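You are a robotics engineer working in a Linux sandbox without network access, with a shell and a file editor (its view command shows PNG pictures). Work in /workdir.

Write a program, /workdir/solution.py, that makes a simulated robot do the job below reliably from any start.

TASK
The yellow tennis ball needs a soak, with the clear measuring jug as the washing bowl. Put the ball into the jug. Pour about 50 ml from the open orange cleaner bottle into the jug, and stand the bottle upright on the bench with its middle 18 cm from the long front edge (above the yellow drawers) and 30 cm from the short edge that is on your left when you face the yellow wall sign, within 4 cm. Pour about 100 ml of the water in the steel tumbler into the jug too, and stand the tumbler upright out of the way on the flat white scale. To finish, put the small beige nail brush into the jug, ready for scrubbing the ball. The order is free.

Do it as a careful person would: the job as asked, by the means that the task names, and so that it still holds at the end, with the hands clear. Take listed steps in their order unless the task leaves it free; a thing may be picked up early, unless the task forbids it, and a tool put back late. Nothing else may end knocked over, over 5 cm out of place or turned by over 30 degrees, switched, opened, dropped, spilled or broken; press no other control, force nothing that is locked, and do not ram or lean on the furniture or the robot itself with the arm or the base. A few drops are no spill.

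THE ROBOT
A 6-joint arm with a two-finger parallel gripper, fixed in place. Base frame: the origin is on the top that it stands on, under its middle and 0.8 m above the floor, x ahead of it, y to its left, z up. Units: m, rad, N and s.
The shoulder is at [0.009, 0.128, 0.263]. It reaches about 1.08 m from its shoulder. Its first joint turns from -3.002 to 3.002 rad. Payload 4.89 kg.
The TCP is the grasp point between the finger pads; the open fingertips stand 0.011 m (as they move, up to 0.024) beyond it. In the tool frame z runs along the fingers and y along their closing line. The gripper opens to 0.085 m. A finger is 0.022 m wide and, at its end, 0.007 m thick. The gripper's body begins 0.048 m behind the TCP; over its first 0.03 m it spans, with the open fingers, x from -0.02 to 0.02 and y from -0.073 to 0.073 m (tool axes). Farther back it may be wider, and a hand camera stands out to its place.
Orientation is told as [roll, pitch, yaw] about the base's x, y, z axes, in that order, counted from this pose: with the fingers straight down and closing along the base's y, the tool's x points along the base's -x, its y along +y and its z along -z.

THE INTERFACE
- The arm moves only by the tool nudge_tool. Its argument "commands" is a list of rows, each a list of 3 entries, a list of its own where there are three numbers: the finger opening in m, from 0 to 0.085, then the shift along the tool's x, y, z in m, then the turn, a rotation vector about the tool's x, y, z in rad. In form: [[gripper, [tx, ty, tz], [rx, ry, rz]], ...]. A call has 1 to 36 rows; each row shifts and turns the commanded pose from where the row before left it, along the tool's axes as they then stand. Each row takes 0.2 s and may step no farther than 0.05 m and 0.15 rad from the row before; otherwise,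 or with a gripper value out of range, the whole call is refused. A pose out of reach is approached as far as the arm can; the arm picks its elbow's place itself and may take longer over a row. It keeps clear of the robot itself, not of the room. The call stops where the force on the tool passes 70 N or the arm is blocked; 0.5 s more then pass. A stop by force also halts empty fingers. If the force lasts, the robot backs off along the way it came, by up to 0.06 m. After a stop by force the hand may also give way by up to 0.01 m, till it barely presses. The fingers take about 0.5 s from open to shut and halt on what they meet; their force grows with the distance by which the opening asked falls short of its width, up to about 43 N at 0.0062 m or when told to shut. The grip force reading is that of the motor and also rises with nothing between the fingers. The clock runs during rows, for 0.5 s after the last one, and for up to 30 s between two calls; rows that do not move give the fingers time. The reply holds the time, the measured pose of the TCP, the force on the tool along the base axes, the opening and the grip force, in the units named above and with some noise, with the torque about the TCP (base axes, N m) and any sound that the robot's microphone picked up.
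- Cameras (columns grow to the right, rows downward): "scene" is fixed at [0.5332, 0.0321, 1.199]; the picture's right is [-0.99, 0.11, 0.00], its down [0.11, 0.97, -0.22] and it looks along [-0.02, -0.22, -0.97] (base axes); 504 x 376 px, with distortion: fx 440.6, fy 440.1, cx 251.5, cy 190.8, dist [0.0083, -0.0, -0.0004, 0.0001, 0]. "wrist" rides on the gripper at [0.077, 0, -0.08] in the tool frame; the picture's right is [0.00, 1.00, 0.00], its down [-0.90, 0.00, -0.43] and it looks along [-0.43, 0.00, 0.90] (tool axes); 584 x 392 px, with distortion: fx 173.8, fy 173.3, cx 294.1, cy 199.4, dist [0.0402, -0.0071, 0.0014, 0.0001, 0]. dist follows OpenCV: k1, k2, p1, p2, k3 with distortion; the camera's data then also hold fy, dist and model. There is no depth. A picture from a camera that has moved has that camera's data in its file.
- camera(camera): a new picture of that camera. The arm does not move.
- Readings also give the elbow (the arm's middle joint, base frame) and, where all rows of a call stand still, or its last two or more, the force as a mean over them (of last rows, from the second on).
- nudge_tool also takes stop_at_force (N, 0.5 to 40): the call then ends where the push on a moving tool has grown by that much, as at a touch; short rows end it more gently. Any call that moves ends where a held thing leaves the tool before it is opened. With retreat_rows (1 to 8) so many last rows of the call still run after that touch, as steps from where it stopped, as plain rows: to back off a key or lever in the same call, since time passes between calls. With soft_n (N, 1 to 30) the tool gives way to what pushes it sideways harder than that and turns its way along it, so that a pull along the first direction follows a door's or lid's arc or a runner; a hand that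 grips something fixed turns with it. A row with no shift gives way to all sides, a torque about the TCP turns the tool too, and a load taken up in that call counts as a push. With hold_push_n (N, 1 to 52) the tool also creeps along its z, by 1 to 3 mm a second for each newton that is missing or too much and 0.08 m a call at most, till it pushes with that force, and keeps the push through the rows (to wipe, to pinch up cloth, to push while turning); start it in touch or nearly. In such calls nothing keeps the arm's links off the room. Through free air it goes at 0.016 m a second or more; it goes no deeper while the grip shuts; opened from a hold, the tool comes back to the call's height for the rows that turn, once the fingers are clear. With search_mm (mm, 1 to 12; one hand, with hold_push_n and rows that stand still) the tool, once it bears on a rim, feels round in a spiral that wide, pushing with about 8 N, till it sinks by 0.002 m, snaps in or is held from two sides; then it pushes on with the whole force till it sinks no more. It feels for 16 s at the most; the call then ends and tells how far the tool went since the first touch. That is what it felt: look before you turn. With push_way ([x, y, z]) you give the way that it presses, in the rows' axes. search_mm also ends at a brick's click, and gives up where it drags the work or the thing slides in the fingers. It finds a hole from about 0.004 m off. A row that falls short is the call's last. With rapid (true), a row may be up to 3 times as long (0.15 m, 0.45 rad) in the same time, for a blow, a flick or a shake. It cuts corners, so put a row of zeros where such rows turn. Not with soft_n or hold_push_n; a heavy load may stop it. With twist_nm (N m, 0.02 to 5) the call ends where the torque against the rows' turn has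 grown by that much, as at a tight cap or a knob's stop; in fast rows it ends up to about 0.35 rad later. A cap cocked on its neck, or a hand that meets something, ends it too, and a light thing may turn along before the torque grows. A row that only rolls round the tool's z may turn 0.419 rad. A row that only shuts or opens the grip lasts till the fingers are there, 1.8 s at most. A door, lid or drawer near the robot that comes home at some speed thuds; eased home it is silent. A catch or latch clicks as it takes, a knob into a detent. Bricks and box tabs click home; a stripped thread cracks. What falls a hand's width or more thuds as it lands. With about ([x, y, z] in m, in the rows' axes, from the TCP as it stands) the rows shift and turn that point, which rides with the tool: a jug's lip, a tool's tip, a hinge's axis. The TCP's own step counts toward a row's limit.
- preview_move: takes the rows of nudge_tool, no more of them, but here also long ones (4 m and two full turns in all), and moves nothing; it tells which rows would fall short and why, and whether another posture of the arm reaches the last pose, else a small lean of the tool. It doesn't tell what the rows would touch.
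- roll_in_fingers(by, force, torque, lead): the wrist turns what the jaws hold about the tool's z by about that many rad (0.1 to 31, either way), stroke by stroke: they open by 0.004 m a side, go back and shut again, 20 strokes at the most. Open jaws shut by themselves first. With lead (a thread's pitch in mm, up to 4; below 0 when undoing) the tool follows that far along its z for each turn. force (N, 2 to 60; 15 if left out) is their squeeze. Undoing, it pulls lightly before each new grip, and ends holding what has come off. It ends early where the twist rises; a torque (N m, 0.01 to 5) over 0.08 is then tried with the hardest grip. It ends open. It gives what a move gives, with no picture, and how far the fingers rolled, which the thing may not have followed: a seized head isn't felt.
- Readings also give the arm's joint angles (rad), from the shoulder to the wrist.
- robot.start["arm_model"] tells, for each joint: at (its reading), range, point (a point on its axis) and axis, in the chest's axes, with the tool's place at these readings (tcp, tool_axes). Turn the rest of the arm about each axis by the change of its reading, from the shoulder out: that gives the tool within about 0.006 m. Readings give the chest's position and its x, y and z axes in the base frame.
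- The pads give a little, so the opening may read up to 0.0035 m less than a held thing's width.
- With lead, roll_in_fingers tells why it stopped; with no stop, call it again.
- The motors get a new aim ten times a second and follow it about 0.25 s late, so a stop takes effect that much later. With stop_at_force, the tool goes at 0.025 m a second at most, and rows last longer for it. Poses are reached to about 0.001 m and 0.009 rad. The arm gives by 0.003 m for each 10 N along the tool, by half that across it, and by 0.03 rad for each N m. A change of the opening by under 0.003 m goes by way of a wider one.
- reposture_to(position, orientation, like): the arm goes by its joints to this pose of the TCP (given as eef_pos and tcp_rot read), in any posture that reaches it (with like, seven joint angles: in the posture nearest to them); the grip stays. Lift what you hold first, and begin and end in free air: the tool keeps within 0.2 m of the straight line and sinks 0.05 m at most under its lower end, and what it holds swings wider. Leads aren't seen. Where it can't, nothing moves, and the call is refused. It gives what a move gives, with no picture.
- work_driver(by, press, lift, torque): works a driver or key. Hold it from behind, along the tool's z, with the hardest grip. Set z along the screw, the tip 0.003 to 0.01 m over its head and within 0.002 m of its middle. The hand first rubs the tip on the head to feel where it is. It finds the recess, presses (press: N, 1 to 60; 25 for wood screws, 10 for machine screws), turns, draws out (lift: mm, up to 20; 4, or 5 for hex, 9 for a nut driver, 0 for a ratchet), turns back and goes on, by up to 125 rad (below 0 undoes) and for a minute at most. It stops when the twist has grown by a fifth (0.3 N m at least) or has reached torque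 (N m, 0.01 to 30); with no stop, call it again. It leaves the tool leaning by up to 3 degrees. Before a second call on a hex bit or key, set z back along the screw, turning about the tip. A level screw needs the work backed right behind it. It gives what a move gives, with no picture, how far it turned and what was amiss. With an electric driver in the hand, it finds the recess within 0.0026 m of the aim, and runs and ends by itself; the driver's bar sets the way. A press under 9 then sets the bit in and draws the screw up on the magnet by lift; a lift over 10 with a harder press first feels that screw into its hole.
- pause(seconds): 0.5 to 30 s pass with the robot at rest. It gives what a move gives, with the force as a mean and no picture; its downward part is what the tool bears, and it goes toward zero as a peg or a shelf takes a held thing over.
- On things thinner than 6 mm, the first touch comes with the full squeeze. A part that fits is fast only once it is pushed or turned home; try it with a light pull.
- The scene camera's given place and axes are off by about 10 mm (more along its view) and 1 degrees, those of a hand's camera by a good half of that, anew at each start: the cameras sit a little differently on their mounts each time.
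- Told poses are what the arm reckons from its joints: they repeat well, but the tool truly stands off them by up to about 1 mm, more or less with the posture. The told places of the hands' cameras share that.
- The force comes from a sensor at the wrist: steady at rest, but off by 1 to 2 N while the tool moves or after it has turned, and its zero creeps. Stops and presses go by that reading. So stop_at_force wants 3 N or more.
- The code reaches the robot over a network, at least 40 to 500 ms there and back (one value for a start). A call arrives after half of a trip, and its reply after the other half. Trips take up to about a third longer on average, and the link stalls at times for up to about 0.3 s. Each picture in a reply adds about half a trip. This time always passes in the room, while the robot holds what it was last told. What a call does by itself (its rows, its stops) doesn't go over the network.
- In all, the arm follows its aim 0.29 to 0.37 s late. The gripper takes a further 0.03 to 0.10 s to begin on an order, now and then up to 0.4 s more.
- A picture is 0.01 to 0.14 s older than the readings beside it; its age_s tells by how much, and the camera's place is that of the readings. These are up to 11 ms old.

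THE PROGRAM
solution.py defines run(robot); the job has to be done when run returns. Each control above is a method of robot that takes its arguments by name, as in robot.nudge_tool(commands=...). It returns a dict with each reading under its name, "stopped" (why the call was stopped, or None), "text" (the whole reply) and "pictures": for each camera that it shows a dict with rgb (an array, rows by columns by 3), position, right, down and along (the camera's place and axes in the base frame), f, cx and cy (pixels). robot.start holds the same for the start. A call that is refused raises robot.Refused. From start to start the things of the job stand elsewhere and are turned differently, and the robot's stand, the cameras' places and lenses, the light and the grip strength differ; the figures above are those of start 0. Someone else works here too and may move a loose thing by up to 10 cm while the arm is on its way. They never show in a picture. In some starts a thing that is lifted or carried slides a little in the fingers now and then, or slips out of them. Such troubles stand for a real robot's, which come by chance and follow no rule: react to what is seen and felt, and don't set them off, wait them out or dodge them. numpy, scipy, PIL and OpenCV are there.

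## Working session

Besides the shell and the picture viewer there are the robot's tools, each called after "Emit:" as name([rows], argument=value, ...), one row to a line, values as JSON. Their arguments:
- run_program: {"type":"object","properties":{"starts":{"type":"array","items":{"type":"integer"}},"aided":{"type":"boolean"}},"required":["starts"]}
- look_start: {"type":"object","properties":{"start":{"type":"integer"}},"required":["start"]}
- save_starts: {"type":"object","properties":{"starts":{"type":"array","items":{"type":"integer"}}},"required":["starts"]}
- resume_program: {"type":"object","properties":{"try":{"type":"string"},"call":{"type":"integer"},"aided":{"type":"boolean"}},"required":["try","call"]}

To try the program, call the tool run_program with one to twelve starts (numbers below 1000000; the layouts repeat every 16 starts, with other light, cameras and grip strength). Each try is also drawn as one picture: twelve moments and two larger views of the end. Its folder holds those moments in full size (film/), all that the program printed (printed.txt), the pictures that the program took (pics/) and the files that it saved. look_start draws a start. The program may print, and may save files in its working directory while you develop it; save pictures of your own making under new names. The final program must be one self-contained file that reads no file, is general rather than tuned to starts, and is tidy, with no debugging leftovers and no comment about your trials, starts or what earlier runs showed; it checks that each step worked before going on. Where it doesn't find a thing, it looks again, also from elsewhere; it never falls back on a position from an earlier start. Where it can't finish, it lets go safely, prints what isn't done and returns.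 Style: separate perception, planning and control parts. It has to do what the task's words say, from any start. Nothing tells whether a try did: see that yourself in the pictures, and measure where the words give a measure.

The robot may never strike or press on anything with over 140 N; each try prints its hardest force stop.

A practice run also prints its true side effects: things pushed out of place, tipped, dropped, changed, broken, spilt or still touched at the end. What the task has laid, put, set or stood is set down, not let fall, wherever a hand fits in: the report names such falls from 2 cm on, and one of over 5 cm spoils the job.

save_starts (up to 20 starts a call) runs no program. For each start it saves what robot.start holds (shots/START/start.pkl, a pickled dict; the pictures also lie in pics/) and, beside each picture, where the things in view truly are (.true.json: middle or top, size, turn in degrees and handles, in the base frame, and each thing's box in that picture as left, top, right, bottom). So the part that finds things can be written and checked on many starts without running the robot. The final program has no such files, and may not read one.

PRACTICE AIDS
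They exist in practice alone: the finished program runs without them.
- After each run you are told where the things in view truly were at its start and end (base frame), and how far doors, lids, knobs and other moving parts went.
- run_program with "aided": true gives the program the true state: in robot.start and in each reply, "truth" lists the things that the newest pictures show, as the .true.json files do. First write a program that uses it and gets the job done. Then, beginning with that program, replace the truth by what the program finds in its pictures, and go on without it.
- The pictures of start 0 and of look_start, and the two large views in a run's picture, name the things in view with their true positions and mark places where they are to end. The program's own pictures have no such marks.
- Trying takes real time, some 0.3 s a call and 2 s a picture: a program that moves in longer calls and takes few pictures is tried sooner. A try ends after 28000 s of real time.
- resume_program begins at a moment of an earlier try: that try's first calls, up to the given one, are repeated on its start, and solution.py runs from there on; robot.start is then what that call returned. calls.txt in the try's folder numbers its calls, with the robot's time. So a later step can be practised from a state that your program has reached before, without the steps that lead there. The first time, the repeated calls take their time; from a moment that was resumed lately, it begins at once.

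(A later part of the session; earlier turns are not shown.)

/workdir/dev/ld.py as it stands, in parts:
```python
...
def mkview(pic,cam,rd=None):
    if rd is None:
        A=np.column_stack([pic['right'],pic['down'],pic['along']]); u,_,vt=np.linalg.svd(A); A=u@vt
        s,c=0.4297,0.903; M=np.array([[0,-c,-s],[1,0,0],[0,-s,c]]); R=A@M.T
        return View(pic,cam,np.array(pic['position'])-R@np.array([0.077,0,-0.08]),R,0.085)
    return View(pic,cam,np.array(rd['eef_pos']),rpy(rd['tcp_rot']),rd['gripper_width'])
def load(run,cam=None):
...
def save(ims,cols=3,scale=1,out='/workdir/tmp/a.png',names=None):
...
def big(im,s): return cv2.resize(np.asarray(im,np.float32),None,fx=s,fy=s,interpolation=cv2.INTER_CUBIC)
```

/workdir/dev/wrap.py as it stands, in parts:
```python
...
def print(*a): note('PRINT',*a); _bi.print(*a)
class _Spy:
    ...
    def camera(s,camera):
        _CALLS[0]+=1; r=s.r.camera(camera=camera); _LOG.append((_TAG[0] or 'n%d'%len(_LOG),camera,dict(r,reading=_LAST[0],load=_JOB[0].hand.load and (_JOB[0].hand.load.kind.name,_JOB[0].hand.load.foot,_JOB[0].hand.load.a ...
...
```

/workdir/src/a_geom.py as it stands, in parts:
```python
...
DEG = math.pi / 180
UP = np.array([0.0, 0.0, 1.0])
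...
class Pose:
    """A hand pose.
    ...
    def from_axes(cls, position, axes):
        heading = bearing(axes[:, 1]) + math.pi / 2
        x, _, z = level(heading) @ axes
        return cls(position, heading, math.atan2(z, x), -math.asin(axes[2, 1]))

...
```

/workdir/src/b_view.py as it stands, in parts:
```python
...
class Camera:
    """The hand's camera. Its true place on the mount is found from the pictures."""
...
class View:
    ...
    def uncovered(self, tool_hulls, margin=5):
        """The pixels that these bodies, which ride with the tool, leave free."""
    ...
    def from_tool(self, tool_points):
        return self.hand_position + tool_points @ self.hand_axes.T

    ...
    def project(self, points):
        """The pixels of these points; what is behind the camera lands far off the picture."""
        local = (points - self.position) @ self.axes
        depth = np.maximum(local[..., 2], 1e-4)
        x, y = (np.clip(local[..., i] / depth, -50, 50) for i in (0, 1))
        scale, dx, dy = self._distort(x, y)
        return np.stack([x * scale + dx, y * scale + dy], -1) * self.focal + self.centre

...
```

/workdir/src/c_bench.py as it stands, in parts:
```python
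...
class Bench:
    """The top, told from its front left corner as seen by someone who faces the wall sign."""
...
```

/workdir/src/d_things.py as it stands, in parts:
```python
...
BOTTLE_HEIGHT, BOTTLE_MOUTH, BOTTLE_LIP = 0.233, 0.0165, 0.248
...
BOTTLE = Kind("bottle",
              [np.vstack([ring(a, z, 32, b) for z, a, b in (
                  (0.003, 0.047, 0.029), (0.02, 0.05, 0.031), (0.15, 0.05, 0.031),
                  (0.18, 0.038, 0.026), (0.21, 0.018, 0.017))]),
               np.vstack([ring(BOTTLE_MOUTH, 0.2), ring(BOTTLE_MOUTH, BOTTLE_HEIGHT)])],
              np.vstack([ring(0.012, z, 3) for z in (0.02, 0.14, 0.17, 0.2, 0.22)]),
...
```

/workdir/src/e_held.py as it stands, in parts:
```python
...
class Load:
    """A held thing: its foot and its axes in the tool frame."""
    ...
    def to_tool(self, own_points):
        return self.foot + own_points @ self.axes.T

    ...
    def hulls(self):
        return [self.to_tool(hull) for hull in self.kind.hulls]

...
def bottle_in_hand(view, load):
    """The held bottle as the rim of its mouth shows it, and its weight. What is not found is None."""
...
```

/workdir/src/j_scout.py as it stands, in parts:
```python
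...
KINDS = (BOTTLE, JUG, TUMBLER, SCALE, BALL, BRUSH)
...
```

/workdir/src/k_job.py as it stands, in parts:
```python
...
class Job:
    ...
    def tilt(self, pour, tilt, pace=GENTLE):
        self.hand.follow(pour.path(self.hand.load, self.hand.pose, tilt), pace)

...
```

Emit:
run_program(starts=[2,5,8,13], aided=true)

```text
start 2: the program ran to its end; ended at 378 s after 195 calls; force stops 0; side effects: none; picture: runs/019_start2/film.png
truly, at the start (base frame, m): tennis ball middle [0.576, 0.041, 0.033], turned -76.0 degrees; measuring jug middle [0.72, -0.035, 0.073], turned 90.0 degrees; cleaner bottle middle [0.544, -0.066, 0.124], turned 35.0 degrees; cleaning bench top top [0.53, -0.24, 0.0], turned 90.0 degrees; steel tumbler middle [0.371, 0.016, 0.053], turned -174.0 degrees; kitchen scale pan top [0.35, -0.518, 0.018], turned -180.0 degrees; nail brush middle [0.422, -0.098, 0.017], turned 20.0 degrees; spray bottle trigger middle [0.67, -0.483, 0.225], turned to -0.0 degrees (shut 0.0, open 20.0); short five kilo dumbbell middle [0.47, -0.26, 0.073], turned -180.0 degrees; surface spray bottle middle [0.67, -0.52, 0.135], turned -90.0 degrees; sponge middle [0.7, -0.38, 0.016]; drawn wet wipe middle [0.693, -0.226, 0.013], its own corners [[0.71, -0.233, 0.0], [0.684, -0.197, 0.001], [0.708, -0.276, 0.002], [0.747, -0.239, 0.0]], 19% lying open
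truly, at the end (base frame, m): tennis ball middle [0.714, -0.065, 0.037], turned -71.0 degrees; measuring jug middle [0.72, -0.035, 0.073], turned 90.0 degrees; cleaner bottle middle [0.929, -0.045, 0.124], turned 100.0 degrees; cleaning bench top top [0.53, -0.24, 0.0], turned 90.0 degrees; steel tumbler middle [0.349, -0.517, 0.071], turned 146.0 degrees; kitchen scale pan top [0.35, -0.518, 0.018], turned -180.0 degrees; nail brush middle [0.716, -0.038, 0.086], turned 12.0 degrees; spray bottle trigger middle [0.67, -0.483, 0.225], turned to -0.0 degrees (shut 0.0, open 20.0); kitchen scale tare button middle [0.295, -0.414, 0.019], slid to -0.0 (shut 0.0, open 0.002); short five kilo dumbbell middle [0.47, -0.26, 0.073], turned -180.0 degrees; kitchen scale middle [0.35, -0.5, 0.009], turned -180.0 degrees; short two and a half kilo dumbbell middle [0.23, -0.26, 0.059], turned -180.0 degrees; surface spray bottle middle [0.67, -0.52, 0.135], turned -90.0 degrees
truly, parts that move: spray bottle trigger turns from 0 (shut) to 20 (open) degrees: -0 at the start, -0 to -0 on the way, -0 at the end; kitchen scale tare button slides from 0 (shut) to 2 (open) mm: -0 at the start, -0 to -0 on the way, -0 at the end; middle bench drawer slides from 0 (shut) to 360 (open) mm: 0 at the start, 0 to 0 on the way, 0 at the end; left bench drawer slides from 0 (shut) to 360 (open) mm: 0 at the start, 0 to 0 on the way, 0 at the end; right bench drawer slides from 0 (shut) to 360 (open) mm: 0 at the start, 0 to 0 on the way, 0 at the end; dial turns from 0 (shut) to 355 (open) degrees: 0 at the start, 0 to 0 on the way, 0 at the end; bench wipes pack lid turns from 0 (shut) to 150 (open) degrees: -0 at the start, -0 to -0 on the way, -0 at the end
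Poured about 51 ml of cleaner.
Poured about 100 ml of water.
Trying again, since the scale does not show where it was.
The job is done.

start 5: the program ran to its end; ended at 486 s after 202 calls; force stops 0; side effects: none; picture: runs/019_start5/film.png
truly, at the start (base frame, m): tennis ball middle [0.812, 0.104, 0.033], turned -92.0 degrees; measuring jug middle [0.77, -0.035, 0.073], turned 90.0 degrees; cleaner bottle middle [0.583, -0.069, 0.124], turned 118.0 degrees; cleaning bench top top [0.58, -0.24, 0.0], turned 90.0 degrees; steel tumbler middle [0.429, 0.036, 0.053], turned 85.0 degrees; kitchen scale pan top [0.4, -0.518, 0.018], turned -180.0 degrees; nail brush middle [0.276, 0.051, 0.017], turned 47.0 degrees
truly, at the end (base frame, m): tennis ball middle [0.763, -0.057, 0.037], turned -65.0 degrees; measuring jug middle [0.77, -0.035, 0.073], turned 90.0 degrees; cleaner bottle middle [0.982, -0.041, 0.124], turned -119.0 degrees; cleaning bench top top [0.58, -0.24, 0.0], turned 90.0 degrees; steel tumbler middle [0.4, -0.517, 0.071], turned -85.0 degrees; kitchen scale pan top [0.4, -0.518, 0.018], turned 180.0 degrees; nail brush middle [0.768, -0.046, 0.086], turned 55.0 degrees; spray bottle trigger middle [0.72, -0.483, 0.225], turned to -0.0 degrees (shut 0.0, open 20.0); kitchen scale tare button middle [0.345, -0.414, 0.019], slid to -0.0 (shut 0.0, open 0.002); short five kilo dumbbell middle [0.52, -0.26, 0.073], turned -180.0 degrees; kitchen scale middle [0.4, -0.5, 0.009], turned 180.0 degrees; short two and a half kilo dumbbell middle [0.28, -0.26, 0.059], turned -180.0 degrees; surface spray bottle middle [0.72, -0.52, 0.135], turned -90.0 degrees
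truly, parts that move: kitchen scale tare button slides from 0 (shut) to 2 (open) mm: -0 at the start, -0 to -0 on the way, -0 at the end; bench wipes pack lid turns from 0 (shut) to 150 (open) degrees: -0 at the start, -0 to -0 on the way, -0 at the end; spray bottle trigger turns from 0 (shut) to 20 (open) degrees: -0 at the start, -0 to -0 on the way, -0 at the end; middle bench drawer slides from 0 (shut) to 360 (open) mm: 0 at the start, 0 to 0 on the way, 0 at the end; dial turns from 0 (shut) to 355 (open) degrees: 0 at the start, 0 to 0 on the way, 0 at the end; left bench drawer slides from 0 (shut) to 360 (open) mm: 0 at the start, 0 to 0 on the way, 0 at the end; right bench drawer slides from 0 (shut) to 360 (open) mm: 0 at the start, 0 to 0 on the way, 0 at the end
Poured about 75 ml of cleaner.
Poured about 95 ml of water.
Trying again, since the scale does not show where it was.
Trying again, since the scale does not show where it was.
Not done: pour the cleaner, since too much cleaner ran out.

start 8: the program ran to its end; ended at 503 s after 252 calls; force stops 0; side effects: none; picture: runs/019_start8/film.png
truly, at the start (base frame, m): tennis ball middle [0.544, 0.101, 0.033], turned -47.0 degrees; measuring jug middle [0.72, -0.035, 0.073], turned 90.0 degrees; cleaner bottle middle [0.546, -0.091, 0.124], turned 106.0 degrees; cleaning bench top top [0.53, -0.24, 0.0], turned 90.0 degrees; steel tumbler middle [0.442, -0.05, 0.053], turned 162.0 degrees; kitchen scale pan top [0.35, -0.518, 0.018], turned -180.0 degrees; nail brush middle [0.256, 0.049, 0.017], turned -88.0 degrees
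truly, at the end (base frame, m): tennis ball middle [0.72, -0.067, 0.037], turned -48.0 degrees; measuring jug middle [0.72, -0.036, 0.073], turned 90.0 degrees; cleaner bottle middle [0.546, -0.091, 0.124], turned 106.0 degrees; cleaning bench top top [0.53, -0.24, 0.0], turned 90.0 degrees; steel tumbler middle [0.348, -0.518, 0.071], turned 102.0 degrees; kitchen scale pan top [0.35, -0.518, 0.018], turned -180.0 degrees; nail brush middle [0.72, -0.038, 0.087], turned -88.0 degrees; spray bottle trigger middle [0.67, -0.483, 0.225], turned to -0.0 degrees (shut 0.0, open 20.0); kitchen scale tare button middle [0.295, -0.414, 0.019], slid to -0.0 (shut 0.0, open 0.002); short five kilo dumbbell middle [0.47, -0.26, 0.073], turned -180.0 degrees; kitchen scale middle [0.35, -0.5, 0.009], turned -180.0 degrees; short two and a half kilo dumbbell middle [0.23, -0.26, 0.059], turned -180.0 degrees; surface spray bottle middle [0.67, -0.52, 0.135], turned -90.0 degrees
truly, parts that move: kitchen scale tare button slides from 0 (shut) to 2 (open) mm: -0 at the start, -0 to -0 on the way, -0 at the end; spray bottle trigger turns from 0 (shut) to 20 (open) degrees: -0 at the start, -0 to -0 on the way, -0 at the end; dial turns from 0 (shut) to 355 (open) degrees: 0 at the start, 0 to 0 on the way, 0 at the end; bench wipes pack lid turns from 0 (shut) to 150 (open) degrees: -0 at the start, -0 to -0 on the way, -0 at the end; right bench drawer slides from 0 (shut) to 360 (open) mm: 0 at the start, 0 to 0 on the way, 0 at the end; middle bench drawer slides from 0 (shut) to 360 (open) mm: 0 at the start, 0 to 0 on the way, 0 at the end
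Trying again, since the arm fell short.
Trying again, since the arm fell short.
Trying again, since the arm fell short.
Trying again, since the arm fell short.
Trying again, since the arm fell short.
Trying again, since the arm fell short.
Trying again, since the arm fell short.
Trying again, since the arm fell short.
Trying again, since the arm fell short.
Trying again, since the arm fell short.
Trying again, since the arm fell short.
Trying again, since the arm fell short.
Trying again, since the arm fell short.
Trying again, since the arm fell short.
Poured about 100 ml of water.
Trying again, since the scale does not show where it was.
Trying again, since the arm fell short.
Trying again, since the arm fell short.
Trying again, since the arm fell short.
Trying again, since the arm fell short.
Trying again, since the arm fell short.
Trying again, since the arm fell short.
Trying again, since the arm fell short.
Not done: pour the cleaner, since the arm fell short.
Not done: stand the bottle, since the arm fell short.
Not done: see the cleaner in the jug, since no cleaner shows in the jug.

start 13: the program ran to its end; ended at 535 s after 279 calls; force stops 0; side effects: none; picture: runs/019_start13/film.png
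truly, at the start (base frame, m): tennis ball middle [0.6, 0.064, 0.033], turned 138.0 degrees; measuring jug middle [0.755, -0.046, 0.073], turned -93.0 degrees; cleaner bottle middle [0.6, -0.08, 0.124], turned 90.0 degrees; cleaning bench top top [0.58, -0.24, 0.0], turned 90.0 degrees; steel tumbler middle [0.298, -0.11, 0.053], turned -107.0 degrees; kitchen scale pan top [0.4, -0.518, 0.018], turned -180.0 degrees; nail brush middle [0.43, 0.078, 0.017], turned 47.0 degrees
truly, at the end (base frame, m): tennis ball middle [0.776, -0.019, 0.048], turned -76.0 degrees; measuring jug middle [0.775, -0.017, 0.073], turned -94.0 degrees; cleaner bottle middle [0.976, -0.05, 0.124], turned -115.0 degrees; cleaning bench top top [0.58, -0.24, 0.0], turned 90.0 degrees; steel tumbler middle [0.401, -0.516, 0.071], turned -76.0 degrees; kitchen scale pan top [0.4, -0.518, 0.018], turned -180.0 degrees; nail brush middle [0.767, 0.008, 0.089], turned 37.0 degrees; kitchen scale tare button middle [0.345, -0.414, 0.019], slid to -0.0 (shut 0.0, open 0.002); kitchen scale middle [0.4, -0.5, 0.009], turned -180.0 degrees; short two and a half kilo dumbbell middle [0.28, -0.26, 0.059], turned -180.0 degrees; short five kilo dumbbell middle [0.52, -0.26, 0.073], turned -180.0 degrees; dial middle [0.08, -0.53, 0.048], turned to 0.0 degrees (shut 0.0, open 355.0)
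truly, parts that move: kitchen scale tare button slides from 0 (shut) to 2 (open) mm: -0 at the start, -0 to -0 on the way, -0 at the end; bench wipes pack lid turns from 0 (shut) to 150 (open) degrees: -0 at the start, -0 to -0 on the way, -0 at the end; spray bottle trigger turns from 0 (shut) to 20 (open) degrees: -0 at the start, -0 to -0 on the way, -0 at the end; dial turns from 0 (shut) to 355 (open) degrees: 0 at the start, 0 to 0 on the way, 0 at the end; middle bench drawer slides from 0 (shut) to 360 (open) mm: 0 at the start, 0 to 0 on the way, 0 at the end; right bench drawer slides from 0 (shut) to 360 (open) mm: 0 at the start, 0 to 0 on the way, 0 at the end
Trying again, since the jug does not show where it was.
Trying again, since the cleaner does not show in the bottle.
Poured about 3588 ml of cleaner.
Trying again, since the jug does not show where it was.
Poured about 103 ml of water.
Trying again, since the scale does not show where it was.
Trying again, since the jug does not show where it was.
Not done: pour the cleaner, since too much cleaner ran out.
```

```bash
cd /workdir; cat runs/019_start13/notes.txt | cut -c1-110
```

```text
 41.5 c23 #11 found bottle [598.8 -80.5] 89 0.488 11
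 41.5 c23 #11 found jug [755.4 -32.3] 265 0.56 11
 41.5 c23 #11 found tumbler [ 295.9 -111.2] 0 0.443 11
 41.5 c23 #11 found scale [ 399.1 -500.4] 90 0.509 11
 41.5 c23 #11 found ball [599.4  64.2] 0 0.704 11
 41.5 c23 #11 found brush [429.1  78.1] 47.6 0.652 11
 41.5 c23 #11 grasp bottle [269.  58.   0.] [  0.1   3.  148. ]
 52.5 c25 #12 watch bottle [-1.7  0.5] -10.8 0.42
 55.0 c27 #13 watch bottle [1.4 2. ] 5.25 0.407
 57.5 c29 #14 watch bottle [-1.7  2.3] -5.43 0.328
 60.6 c31 #15 watch bottle [ 0.4 -1.5] -2.87 0.277
 65.2 c33 #15 width 0.0612 36.4
 72.3 c36 #16 track lean 58.5 tilt 0.9 [ -2.9   1.7 148. ] None 
 85.7 c41 #17 track lean 58.3 tilt 59.7 [ -4.7   1.5 146.8] None 
 85.7 c41 #17 watch jug [0.3 0.4] 0 0.35
 88.3 c43 #18 track lean 58.3 tilt 70.1 [ -4.6   1.6 146.4] None 
 88.3 c43 #18 watch jug [0. 0.] 0 0
 96.1 c44 #18 PRINT Trying again, since the jug does not show where it was.
124.1 c57 #24 found jug [755.8 -32.7] 265 0.4 5
124.1 c58 #25 track lean 51.8 tilt 40.3 [ -1.7   1.2 148.8] None 
136.9 c62 #26 track lean 48.4 tilt 56.5 [ -2.8   0.8 151.9] None 
136.9 c62 #26 watch jug [1.  0.4] 0 0.297
139.7 c64 #27 track lean 48.5 tilt 70.0 [ -3.1   0.9 151.4] None 
139.7 c64 #27 watch jug [1.  0.5] 0 0.367
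142.1 c66 #28 track lean 49.1 tilt 78.7 [ -2.5   0.6 151. ] None 
144.0 c68 #29 track lean 76.9 tilt 109.9 [ 12.   -2.6 159.7] None 
149.3 c70 #30 track lean 82.5 tilt 89.5 [  7.   -2.2 168. ] None 
152.5 c72 #31 track lean 71.2 tilt 74.7 [ 14.8  -0.8 161.1] None 
163.5 c74 #31 PRINT Trying again, since the cleaner does not show in the bottle.
163.5 c75 #32 track lean 54.2 tilt 16.8 [  9.1   1.6 152.7] None 
177.5 c80 #33 track lean 44.9 tilt 50.7 [ -3.7   0.8 152.3] None 
177.5 c80 #33 watch jug [0.1 5.7] 0 0.0701
181.1 c82 #34 track lean 44.9 tilt 69.7 [ -4.3  -0.  151.8] None 
181.1 c82 #34 watch jug [-8.  -4.1] 0 0.0749
183.5 c84 #35 track lean 44.6 tilt 77.9 [ -4.5  -0.9 151.9] None 
185.4 c86 #36 track lean 44.8 tilt 82.1 [ -4.7  -0.9 151.5] 2978 
187.2 c88 #37 track lean 44.8 tilt 84.1 [ -4.9  -0.7 151.4] 3529 
188.9 c90 #38 track lean 44.7 tilt 85.7 [ -4.7  -0.7 151.5] 12881 
196.1 c94 #39 track lean 44.9 tilt 88.0 [ -4.5  -0.8 151.5] None 
198.4 c96 #40 track lean 44.9 tilt 88.0 [ -4.5  -0.7 151.5] None 
200.7 c98 #41 track lean 44.8 tilt 87.9 [ -4.7  -0.9 151.5] None 
202.9 c100 #42 track lean 44.9 tilt 88.0 [ -4.5  -0.6 151.4] None 
202.9 c100 #42 ran 60 aim 88.00 got 87.97
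204.6 c102 #43 track lean 44.8 tilt 86.1 [ -4.9  -0.3 151.4] 7584 
206.4 c104 #44 track lean 44.8 tilt 83.9 [ -4.6  -0.7 151.3] 3927 
208.1 c106 #45 track lean 44.7 tilt 82.0 [ -4.6  -0.9 151.5] 75876 
215.7 c110 #46 track lean 47.3 tilt 104.9 [ -1.5  -0.3 150.5] None 
219.2 c112 #47 track lean 45.9 tilt 103.5 [ -3.5  -0.1 150.5] None 
222.6 c114 #48 track lean 45.4 tilt 103.0 [ -4.2   0.2 150.5] None 
222.6 c114 #48 ran 60 aim 102.00 got 102.97
226.9 c116 #49 track lean 44.2 tilt 84.8 [ -5.3  -0.1 151.4] -55.1 
228.7 c118 #50 track lean 44.3 tilt 84.0 [ -5.4  -0.4 151.7] -62.5 
230.4 c120 #51 track lean 44.3 tilt 82.1 [ -5.3  -0.7 151.5] -199 
240.5 c122 #51 PRINT Poured about 3588 ml of cleaner.
240.5 c122 #51 set_down [60.  44.3  0. ] [0. 0. 0.] z 151
247.7 c126 #52 track lean 43.4 tilt 1.5 [ -4.1   0.2 152.5] None 
251.2 c128 #53 track lean 43.5 tilt 0.5 [ -4.1   0.4 152.6] None 
257.1 c130 #53 touch stopped in row 15: the force on the tool changed by as much as was ask [977.1 -51.  154.3
265.8 c135 #55 watch bottle [-1.2 -6.1] 9.22 0.372
269.1 c138 #57 watch jug [-4.  -4.7] 0 0.0569
269.1 c138 #57 PRINT Trying again, since the jug does not show where it was.
281.9 c149 #63 found jug [776.5  -2.5] 265 0.396 5
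284.7 c152 #65 watch jug [-0.  -0.1] 0 0.326
284.7 c152 #65 area cleaner_likeness 62.7
284.7 c152 #65 grasp tumbler [230.  35.   0.] [ 0.  0. 77.]
291.4 c154 #66 watch tumbler [0.6 2.2] 0 0.331
293.9 c156 #67 watch tumbler [1.2 0.7] 0 0.467
296.5 c158 #68 watch tumbler [1.5 2.4] 0 0.416
299.5 c160 #69 watch tumbler [0.3 0.6] 0 0.416
304.1 c162 #69 width 0.0668 34.3
311.2 c165 #70 track lean 35.3 tilt 1.1 [-1.2  0.7 76.4] 156 
323.6 c170 #71 track lean 35.3 tilt 9.8 [-1.3  0.6 76. ] 155 
323.6 c170 #71 watch jug [-0.5  0.6] 0 0.344
326.3 c172 #72 track lean 35.6 tilt 20.6 [-1.5  1.  75.8] 156 
326.3 c172 #72 watch jug [-0.9 -0.1] 0 0.367
336.7 c176 #73 track lean 35.6 tilt 69.8 [-2.5  0.5 74.8] None 
338.9 c178 #74 track lean 35.6 tilt 69.8 [-2.5  0.5 74.9] None 
341.2 c180 #75 track lean 35.6 tilt 69.8 [-2.4  0.5 74.9] None 
341.2 c180 #75 ran 230 aim 69.97 got 69.77
345.7 c182 #76 track lean 35.7 tilt 36.4 [-2.2  0.8 76. ] 51.4 
348.0 c184 #77 track lean 35.5 tilt 29.7 [-1.9  0.8 75.5] 52.3 
352.5 c185 #77 PRINT Poured about 103 ml of water.
352.5 c185 #77 set_down [230.   35.5   0. ] [ 0.  0. -0.] z 93.5
363.5 c189 #78 watch scale [0. 0.] 0 0
363.5 c189 #78 PRINT Trying again, since the scale does not show where it was.
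375.4 c196 #82 found scale [ 399.8 -500.2] 90 0.757 3
375.4 c196 #82 set_down [260.   35.5   0. ] [0. 0. 0.] z 93.5
379.3 c198 #83 watch scale [0. 0.] 0 0
379.3 c199 #84 track lean 35.0 tilt 0.9 [-1.4  1.2 76.8] 53.5 
383.1 c201 #85 track lean 35.0 tilt 0.8 [-1.6  1.1 76.5] 53.6 
389.1 c203 #85 touch stopped in row 14: the force on the tool changed by as much as was ask [ 400.4 -513.9   9
398.4 c208 #87 watch tumbler [ 0. -2.] 0 0.726
398.4 c208 #87 grasp ball [260.   0.   0.] [ 0.  0. 35.]
403.1 c210 #88 watch ball [-0.5 -1.2] 0 0.662
405.9 c212 #89 watch ball [-0. -0.] 0 0.66
408.4 c214 #90 watch ball [-0.7 -0.4] 0 0.676
411.5 c216 #91 watch ball [-0.2  0.4] 0 0.651
416.1 c218 #91 width 0.0532 7.7
426.5 c222 #92 watch jug [-1.  -1.7] 0 0.321
429.6 c224 #93 watch jug [-1.  -2.3] 0 0.142
429.6 c224 #93 PRINT Trying again, since the jug does not show where it was.
461.4 c237 #99 found jug [775.3  -3.7] 265 0.401 5
465.5 c239 #100 watch jug [1.9 1.8] 0 0.278
468.6 c241 #101 watch jug [ 0.5 -0.5] 0 0.316
482.2 c249 #103 watch jug [-0.6 -0.4] 0 0.324
482.2 c249 #103 area ball_likeness 32.5
482.2 c249 #103 grasp brush [47.6  0.   0. ] [ 0.  0. 32.]
485.7 c251 #104 watch brush [ 1.4 -0.5] -0.0835 0.662
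488.5 c253 #105 watch brush [ 0.3 -0.3] -0.633 0.67
491.0 c255 #106 watch brush [ 0.4 -0.4] -0.438 0.654
494.1 c257 #107 watch brush [-0.2 -0.7] -0.0647 0.595
498.7 c259 #107 width 0.036 37
510.4 c263 #108 watch jug [0.9 4.3] 0 0.257
513.2 c265 #109 watch jug [ 0.7 -1.1] 0 0.231
526.7 c273 #111 watch jug [-0.2 -1.1] 0 0.349
526.7 c273 #111 area brush_likeness 38.1
529.4 c276 #113 watch bottle [-1.1 -2.3] 3.37 0.388
535.0 c279 #115 watch tumbler [ 0.7 -1.1] 0 0.722
535.0 c279 #115 PRINT Not done: pour the cleaner, since too much cleaner ran out.
535.0 c279 #115 cpu 33
```

```bash
cd /workdir && sed -n 7,48p runs/019_start5/notes.txt | cut -c1-110; grep -h -A8 "watch scale" runs/019_start5/notes.txt | cut -c1-100 | head -30; sed -n 1,14p runs/019_start8/notes.txt; sed -n '/^ *2[0-9]:/p' runs/019_start8/calls.txt | head -3; sed -n 36,46p runs/019_start8/calls.txt | cut -c1-250
```

```text
 45.0 c22 #11 grasp bottle [297.2  58.    0. ] [ -1.4   2.7 148. ]
 56.9 c24 #12 watch bottle [-1.1  0.4] 2.03 0.426
 60.4 c26 #13 watch bottle [-0.7  0.6] 2.35 0.397
 63.8 c28 #14 watch bottle [-0.4  0.5] 1.62 0.374
 67.8 c30 #15 watch bottle [-0.1 -0.1] -5.1 0.314
 73.7 c32 #15 width 0.0611 35.4
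 81.6 c35 #16 track lean 58.4 tilt 0.9 [ -2.6   1.  148. ] None 
 97.0 c40 #17 track lean 58.3 tilt 60.0 [ -3.3   0.9 146.9] None 
 97.0 c40 #17 watch jug [-2.4  1.1] 0 0.355
100.5 c42 #18 track lean 58.1 tilt 69.9 [ -3.5   1.2 146.5] None 
100.5 c42 #18 watch jug [-0.1 -2.4] 0 0.325
103.8 c44 #19 track lean 58.1 tilt 78.1 [ -3.4   1.2 146.5] None 
106.6 c46 #20 track lean 58.1 tilt 81.9 [ -3.8   1.2 146.6] 348 
109.2 c48 #21 track lean 58.1 tilt 83.8 [ -3.7   1.  146.5] 363 
111.9 c50 #22 track lean 58.1 tilt 86.2 [ -3.5   1.  146.4] 375 
120.1 c54 #23 track lean 58.4 tilt 96.4 [ -2.8   0.9 146.2] None 
123.2 c56 #24 track lean 58.4 tilt 96.5 [ -2.6   1.  146.2] None 
126.4 c58 #25 track lean 58.4 tilt 96.5 [ -2.6   1.  146.1] None 
126.4 c58 #25 ran 300 aim 96.23 got 96.50
129.9 c60 #26 track lean 58.0 tilt 85.7 [ -3.5   1.2 146.4] 549 
132.6 c62 #27 track lean 58.0 tilt 83.9 [ -3.5   0.9 146.5] 259 
135.3 c64 #28 track lean 58.0 tilt 82.0 [ -3.5   1.2 146.6] 259 
146.7 c66 #28 PRINT Poured about 75 ml of cleaner.
146.7 c66 #28 set_down [60. 58.  0.] [0. 0. 0.] z 147
170.6 c72 #29 track lean 58.0 tilt 0.3 [ -1.8   1.3 148. ] None 
175.1 c74 #30 track lean 58.0 tilt 0.7 [ -1.3   1.1 148.1] None 
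182.1 c76 #30 touch stopped in row 15: the force on the tool changed by as much as was ask [980.6 -44.4 148.7]
192.6 c81 #32 watch bottle [1.7 1.4] 5.51 0.382
197.2 c84 #34 watch jug [ 1.4 -1.3] 0 0.315
197.2 c84 #34 area cleaner_likeness 53
197.2 c84 #34 grasp tumbler [70. 35.  0.] [ 0.  0. 77.]
201.5 c86 #35 watch tumbler [ 0.9 -1.6] 0 0.51
205.0 c88 #36 watch tumbler [-0.  -1.2] 0 0.628
208.4 c90 #37 watch tumbler [ 0.3 -0.7] 0 0.595
212.4 c92 #38 watch tumbler [0.3 0.4] 0 0.519
219.0 c94 #38 width 0.0663 33.3
226.9 c97 #39 track lean 35.6 tilt 0.5 [-0.7  1.4 76.8] 157 
239.7 c102 #40 track lean 35.8 tilt 10.2 [-1.1  1.1 76.7] 155 
239.7 c102 #40 watch jug [0.8 0.3] 0 0.277
243.3 c104 #41 track lean 35.8 tilt 20.1 [-1.2  1.5 76.8] 156 
243.3 c104 #41 watch jug [0.2 1.4] 0 0.352
255.3 c108 #42 track lean 35.8 tilt 69.6 [-5.5  2.2 85.4] None 
292.4 c120 #46 watch scale [0. 0.] 0 0
292.4 c120 #46 PRINT Trying again, since the scale does not show where it was.
308.5 c127 #50 found scale [ 400.7 -499.3] 89.9 0.731 3
308.5 c127 #50 set_down [260.  39.   0.] [0. 0. 0.] z 109
313.1 c129 #51 watch scale [0. 0.] 0 0
313.1 c129 #51 PRINT Trying again, since the scale does not show where it was.
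327.7 c136 #55 found scale [ 400.8 -499.9] 90.2 0.737 3
327.7 c136 #55 set_down [260.  39.   0.] [0. 0. 0.] z 109
332.3 c138 #56 watch scale [0. 0.] 0 0
332.3 c139 #57 track lean 38.0 tilt 1.3 [-6.   1.3 93.8] 92.3 
337.6 c141 #58 track lean 38.9 tilt 1.3 [-7.   0.9 90.4] 86.1 
346.3 c143 #58 touch stopped in row 23: the force on the tool changed by as much as was ask [ 401.8 
357.2 c148 #60 watch tumbler [-0.9 -3.5] 0 0.72
357.2 c148 #60 grasp ball [270.  45.   0.] [ 0.  0. 35.]
364.3 c150 #61 watch ball [-1.2 -0.5] 0 0.648
368.0 c152 #62 watch ball [-0.7 -0.2] 0 0.648
371.5 c154 #63 watch ball [-0.1 -0.1] 0 0.647
 48.3 c23 #11 found bottle [545.  -91.2] 104 0.437 11
 48.3 c23 #11 found jug [720.3 -50.3] 90 0.524 11
 48.3 c23 #11 found tumbler [441.8 -50.2] 0 0.389 11
 48.3 c23 #11 found scale [ 349.8 -499.7] 89.6 0.51 11
 48.3 c23 #11 found ball [543.9 101.7] 0 0.703 11
 48.3 c23 #11 found brush [255.9  48.5] 92.2 0.62 11
 48.3 c23 #11 grasp bottle [283.5  58.    0. ] [ -0.7   2.9 148. ]
 59.5 c25 #12 watch bottle [0.2 0.8] 5.58 0.427
 66.0 c28 #12 PRINT Trying again, since the arm fell short.
 68.9 c29 #12 grasp bottle [285.4  58.    0. ] [ -0.8   2.9 148. ]
 70.7 c31 #13 watch bottle [0.1 0.3] 3.6 0.426
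 76.5 c34 #13 PRINT Trying again, since the arm fell short.
 79.4 c35 #13 grasp bottle [286.6  58.    0. ] [ -0.9   2.9 148. ]
 81.2 c37 #14 watch bottle [-0.   0.1] -0.0851 0.436
36 81.2 s nudge_tool
37 81.6 s camera
38 83.3 s nudge_tool
39 85.1 s nudge_tool
40 86.8 s nudge_tool
41 89.7 s pause
42 91.5 s nudge_tool
43 91.9 s camera
44 93.5 s nudge_tool
45 95.3 s nudge_tool
46 97.1 s nudge_tool
```

```bash
cd /workdir && cat >> dev/ld.py <<'E'
KN={k.name:k for k in KINDS}
def loadlog(r):
    """list of views by picture number, with the load the program believed in"""
    cam=Camera(); C=pickle.load(open(f'/workdir/runs/{r}/cal.pkl','rb')); cam.mount_error=C[0]; V=[]
    for tag,c,x in pickle.load(open(f'/workdir/runs/{r}/log.pkl','rb')):
        v=mkview(x['pictures'][c],cam,x['reading']); v.truth={t['name']:t for t in x.get('truth') or []}; v.reading=x['reading']; v.tag=tag
        v.load=x.get('load') and Load(KN[x['load'][0]],*x['load'][1:])
        if v.load: v.clear&=v.uncovered(v.load.hulls(),10)
        V.append(v)
    return V,Bench(C[1],C[2])
def trueload(v,kind):
    n={'bottle':'cleaner bottle','tumbler':'steel tumbler','ball':'tennis ball','brush':'nail brush'}[kind.name]; t=v.truth.get(n)
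    return t and {k:t[k] for k in ('centre','tilt','yaw')}
E
cat > tmp/v.py <<'E'
exec(open('/workdir/dev/ld.py').read())
V,b=loadlog('019_start13'); ks=[17,18,20,25,26,28,29,30,32,33,37,50]
for k in range(16,53): 
    t=trueload(V[k],BOTTLE); j=V[k].truth.get('measuring jug')
    print(k,t and (t['tilt'],((np.array(t['centre'])-V[k].hand_position)@V[k].hand_axes*1000).round()), 'hand lean %.1f'%(Pose.from_axes(V[k].hand_position,V[k].hand_axes).lean/DEG), j and j['centre'],V[k].reading['gripper_width'])
save([V[k].rgb*1.2 for k in ks],4,0.68,names=ks)
E
python3 tmp/v.py
```

```text
16 (1, array([-18.,   0.,  17.])) hand lean 58.0 [0.755, -0.046, 0.073] 0.0612
17 (60, array([-19.,   0.,  17.])) hand lean -1.3 [0.755, -0.046, 0.073] 0.0612
18 (70, array([-18.,   0.,  17.])) hand lean -11.8 [0.755, -0.046, 0.073] 0.0612
19 (1, array([-18.,   0.,  16.])) hand lean 58.4 [0.755, -0.046, 0.073] 0.0612
20 (46, array([-18.,   0.,  17.])) hand lean 12.0 [0.755, -0.046, 0.073] 0.0612
21 (46, array([-18.,  -1.,  17.])) hand lean 11.8 [0.755, -0.046, 0.073] 0.0612
22 (40, array([-18.,   0.,  18.])) hand lean 12.2 [0.755, -0.046, 0.073] 0.0612
23 (40, array([-17.,  -0.,  18.])) hand lean 12.1 [0.755, -0.046, 0.073] 0.0612
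24 (40, array([-18.,  -0.,  18.])) hand lean 11.5 [0.755, -0.046, 0.073] 0.0612
25 (40, array([-18.,  -0.,  18.])) hand lean 11.5 [0.755, -0.046, 0.073] 0.0612
26 (57, array([-19.,  -0.,  22.])) hand lean -8.1 [0.755, -0.046, 0.073] 0.0612
27 (70, array([-19.,  -1.,  21.])) hand lean -21.5 [0.755, -0.046, 0.073] 0.0612
28 (78, array([-20.,  -0.,  21.])) hand lean -29.6 [0.755, -0.046, 0.073] 0.0612
29 (82, array([-20.,   0.,  20.])) hand lean -33.0 [0.755, -0.046, 0.073] 0.0612
30 (52, array([-17.,   0.,  23.])) hand lean -7.0 [0.755, -0.046, 0.073] 0.0612
31 (49, array([-17.,  -1.,  23.])) hand lean -3.5 [0.755, -0.046, 0.073] 0.0612
32 (26, array([-18.,  -0.,  24.])) hand lean 71.0 [0.775, -0.017, 0.073] 0.0612
33 (51, array([-18.,   0.,  23.])) hand lean -5.8 [0.775, -0.017, 0.073] 0.0612
34 (70, array([-18.,   0.,  24.])) hand lean -24.8 [0.775, -0.017, 0.073] 0.0612
35 (78, array([-18.,  -1.,  24.])) hand lean -33.3 [0.775, -0.017, 0.073] 0.0612
36 (82, array([-18.,  -1.,  24.])) hand lean -37.3 [0.775, -0.017, 0.073] 0.0612
37 (84, array([-17.,  -1.,  24.])) hand lean -39.3 [0.775, -0.017, 0.073] 0.0612
38 (86, array([-18.,   0.,  23.])) hand lean -41.0 [0.775, -0.017, 0.073] 0.0612
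39 (88, array([-17.,  -0.,  24.])) hand lean -43.1 [0.775, -0.017, 0.073] 0.0612
40 (88, array([-17.,  -0.,  24.])) hand lean -43.1 [0.775, -0.017, 0.073] 0.0612
41 (88, array([-17.,  -0.,  24.])) hand lean -43.1 [0.775, -0.017, 0.073] 0.0612
42 (88, array([-17.,  -0.,  24.])) hand lean -43.1 [0.775, -0.017, 0.073] 0.0612
43 (86, array([-18.,  -0.,  24.])) hand lean -41.3 [0.775, -0.017, 0.073] 0.0612
44 (84, array([-18.,   0.,  23.])) hand lean -39.0 [0.775, -0.017, 0.073] 0.0612
45 (82, array([-18.,   0.,  24.])) hand lean -37.3 [0.775, -0.017, 0.073] 0.0612
46 (103, array([-17.,  -0.,  23.])) hand lean -57.6 [0.775, -0.017, 0.073] 0.0612
47 (103, array([-17.,  -0.,  23.])) hand lean -57.6 [0.775, -0.017, 0.073] 0.0612
48 (103, array([-17.,  -0.,  23.])) hand lean -57.6 [0.775, -0.017, 0.073] 0.0612
49 (86, array([-18.,  -0.,  23.])) hand lean -40.6 [0.775, -0.017, 0.073] 0.0612
50 (85, array([-18.,   0.,  24.])) hand lean -39.7 [0.775, -0.017, 0.073] 0.0612
51 (83, array([-17.,  -0.,  23.])) hand lean -37.8 [0.775, -0.017, 0.073] 0.0612
52 (1, array([-17.,  -1.,  24.])) hand lean 44.3 [0.775, -0.017, 0.073] 0.0612
```

View /workdir/tmp/a.png

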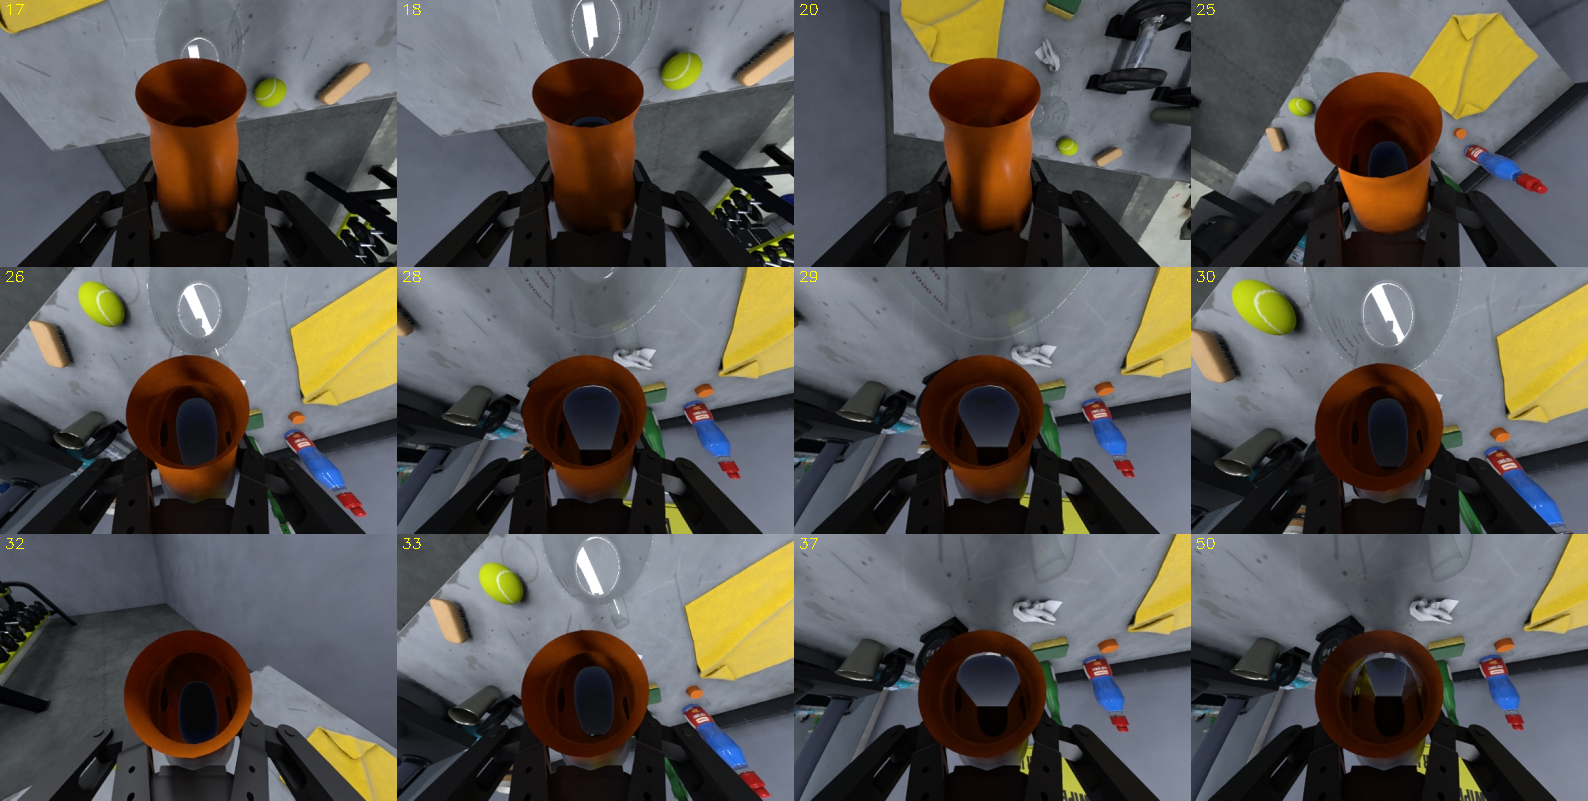

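```bash
cd /workdir && cat > tmp/v.py <<'E'
exec(open('/workdir/dev/ld.py').read())
ims=[];names=[]
for r,ks in (('019_start5',[20,21,22,26,27,28]),('019_start2',[20,21,22,27,28,29])):
  V,b=loadlog(r)
  for k in ks:
    v=V[k]; L,w=bottle_in_hand(v,v.load); t=trueload(v,BOTTLE)
    c=v.project(v.from_tool(L.to_tool(BOTTLE_HEIGHT*UP))).astype(int)
    ims.append(big(255*(v.rgb/255)**.55*1.3,1.5)[int(c[1]*1.5)-110:int(c[1]*1.5)+110,int(c[0]*1.5)-130:int(c[0]*1.5)+130]); names.append('%d %.1f %s'%(k,L.tilt(v.hand_axes)/DEG,w and round(w)))
    print(r,k,t['tilt'],L.upright_lean/DEG,V[0].camera.mount_error.round(4))
save(ims,6,1,names=names)
E
python3 tmp/v.py; grep -E "track|ran|PRINT" runs/019_start2/notes.txt | cut -c1-100; sed -n 48,60p runs/019_start5/notes.txt | cut -c1-100
```

```text
019_start5 20 82 58.05404615110628 [-0.0077  0.0007 -0.0045 -0.0008  0.0035 -0.0005]
019_start5 21 84 58.105445719687516 [-0.0077  0.0007 -0.0045 -0.0008  0.0035 -0.0005]
019_start5 22 86 58.13741024288799 [-0.0077  0.0007 -0.0045 -0.0008  0.0035 -0.0005]
019_start5 26 86 57.95458903164079 [-0.0077  0.0007 -0.0045 -0.0008  0.0035 -0.0005]
019_start5 27 84 57.98327991230564 [-0.0077  0.0007 -0.0045 -0.0008  0.0035 -0.0005]
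019_start5 28 82 57.97504970749187 [-0.0077  0.0007 -0.0045 -0.0008  0.0035 -0.0005]
019_start2 20 82 58.20997464664877 [-0.0024  0.001  -0.002   0.0056  0.0134  0.0032]
019_start2 21 84 58.217110599866764 [-0.0024  0.001  -0.002   0.0056  0.0134  0.0032]
019_start2 22 86 58.23730840617828 [-0.0024  0.001  -0.002   0.0056  0.0134  0.0032]
019_start2 27 85 58.134828626195876 [-0.0024  0.001  -0.002   0.0056  0.0134  0.0032]
019_start2 28 84 58.017640895803666 [-0.0024  0.001  -0.002   0.0056  0.0134  0.0032]
019_start2 29 82 58.14103965432051 [-0.0024  0.001  -0.002   0.0056  0.0134  0.0032]
 75.3 c36 #16 track lean 58.3 tilt 0.4 [ -4.3  -0.  147.2] None 
 89.3 c41 #17 track lean 58.2 tilt 59.6 [ -6.    0.7 147.1] None 
 92.1 c43 #18 track lean 58.2 tilt 70.0 [ -6.3   0.2 147.2] None 
 94.8 c45 #19 track lean 58.3 tilt 78.0 [ -6.4   0.4 146.6] None 
 96.8 c47 #20 track lean 58.2 tilt 82.2 [ -6.5   0.3 146.6] 386 
 98.7 c49 #21 track lean 58.2 tilt 83.8 [ -6.4   0.4 146.7] 386 
100.6 c51 #22 track lean 58.2 tilt 86.1 [ -6.5   0.3 146.6] 386 
107.5 c55 #23 track lean 58.5 tilt 95.5 [ -6.    0.5 146.1] None 
109.9 c57 #24 track lean 58.5 tilt 95.5 [ -6.    0.4 146.1] None 
112.3 c59 #25 track lean 58.5 tilt 95.5 [ -5.9   0.5 146.1] None 
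114.7 c61 #26 track lean 58.5 tilt 95.5 [ -6.    0.4 146.1] None 
114.7 c61 #26 ran 230 aim 95.11 got 95.54
117.3 c63 #27 track lean 58.1 tilt 85.5 [ -6.8   0.3 146.2] 330 
119.2 c65 #28 track lean 58.0 tilt 84.3 [ -6.6   0.6 146.1] 336 
121.1 c67 #29 track lean 58.1 tilt 82.0 [ -6.7   0.4 146.2] 339 
131.3 c69 #29 PRINT Poured about 51 ml of cleaner.
138.6 c73 #30 track lean 58.1 tilt 0.0 [ -4.7  -0.2 147.6] None 
142.3 c75 #31 track lean 57.8 tilt 0.3 [ -4.8   0.4 147.5] None 
185.2 c98 #40 track lean 34.8 tilt 0.2 [-0.2 -0.  76.8] 155 
196.2 c103 #41 track lean 34.6 tilt 10.0 [-0.8  0.4 76.8] 156 
199.1 c105 #42 track lean 34.6 tilt 20.1 [-0.9  0.3 76.2] 156 
209.7 c109 #43 track lean 34.6 tilt 69.9 [-2.2  0.3 75.9] None 
212.1 c111 #44 track lean 34.6 tilt 69.9 [-2.2  0.3 75.8] None 
214.5 c113 #45 track lean 34.6 tilt 69.9 [-2.2  0.5 75.9] None 
214.5 c113 #45 ran 280 aim 69.80 got 69.88
219.2 c115 #46 track lean 35.0 tilt 36.7 [-1.6  0.3 76.4] 55.4 
221.7 c117 #47 track lean 36.6 tilt 31.7 [-2.2 -0.1 87.2] 71.3 
226.4 c118 #47 PRINT Poured about 100 ml of water.
237.1 c122 #48 PRINT Trying again, since the scale does not show where it was.
253.8 c132 #54 track lean 38.6 tilt 2.2 [-4.1  0.8 91.4] 82.8 
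257.9 c134 #55 track lean 39.0 tilt 1.1 [-4.4  0.5 91.6] 82.8 
377.4 c195 #77 PRINT The job is done.
255.3 c108 #42 track lean 35.8 tilt 69.6 [-5.5  2.2 85.4] None 
258.5 c110 #43 track lean 35.8 tilt 69.6 [-6.6  1.9 90.7] None 
258.5 c110 #43 ran 70 aim 69.80 got 69.61
264.2 c112 #44 track lean 35.8 tilt 36.2 [-6.2  1.9 91.8] None 
267.4 c114 #45 track lean 39.0 tilt 33.1 [-5.5  2.  90.9] 80.6 
273.1 c115 #45 PRINT Poured about 95 ml of water.
273.1 c115 #45 set_down [230.  39.   0.] [0. 0. 0.] z 109
292.4 c120 #46 watch scale [0. 0.] 0 0
292.4 c120 #46 PRINT Trying again, since the scale does not show where it was.
308.5 c127 #50 found scale [ 400.7 -499.3] 89.9 0.731 3
308.5 c127 #50 set_down [260.  39.   0.] [0. 0. 0.] z 109
313.1 c129 #51 watch scale [0. 0.] 0 0
313.1 c129 #51 PRINT Trying again, since the scale does not show where it was.
```

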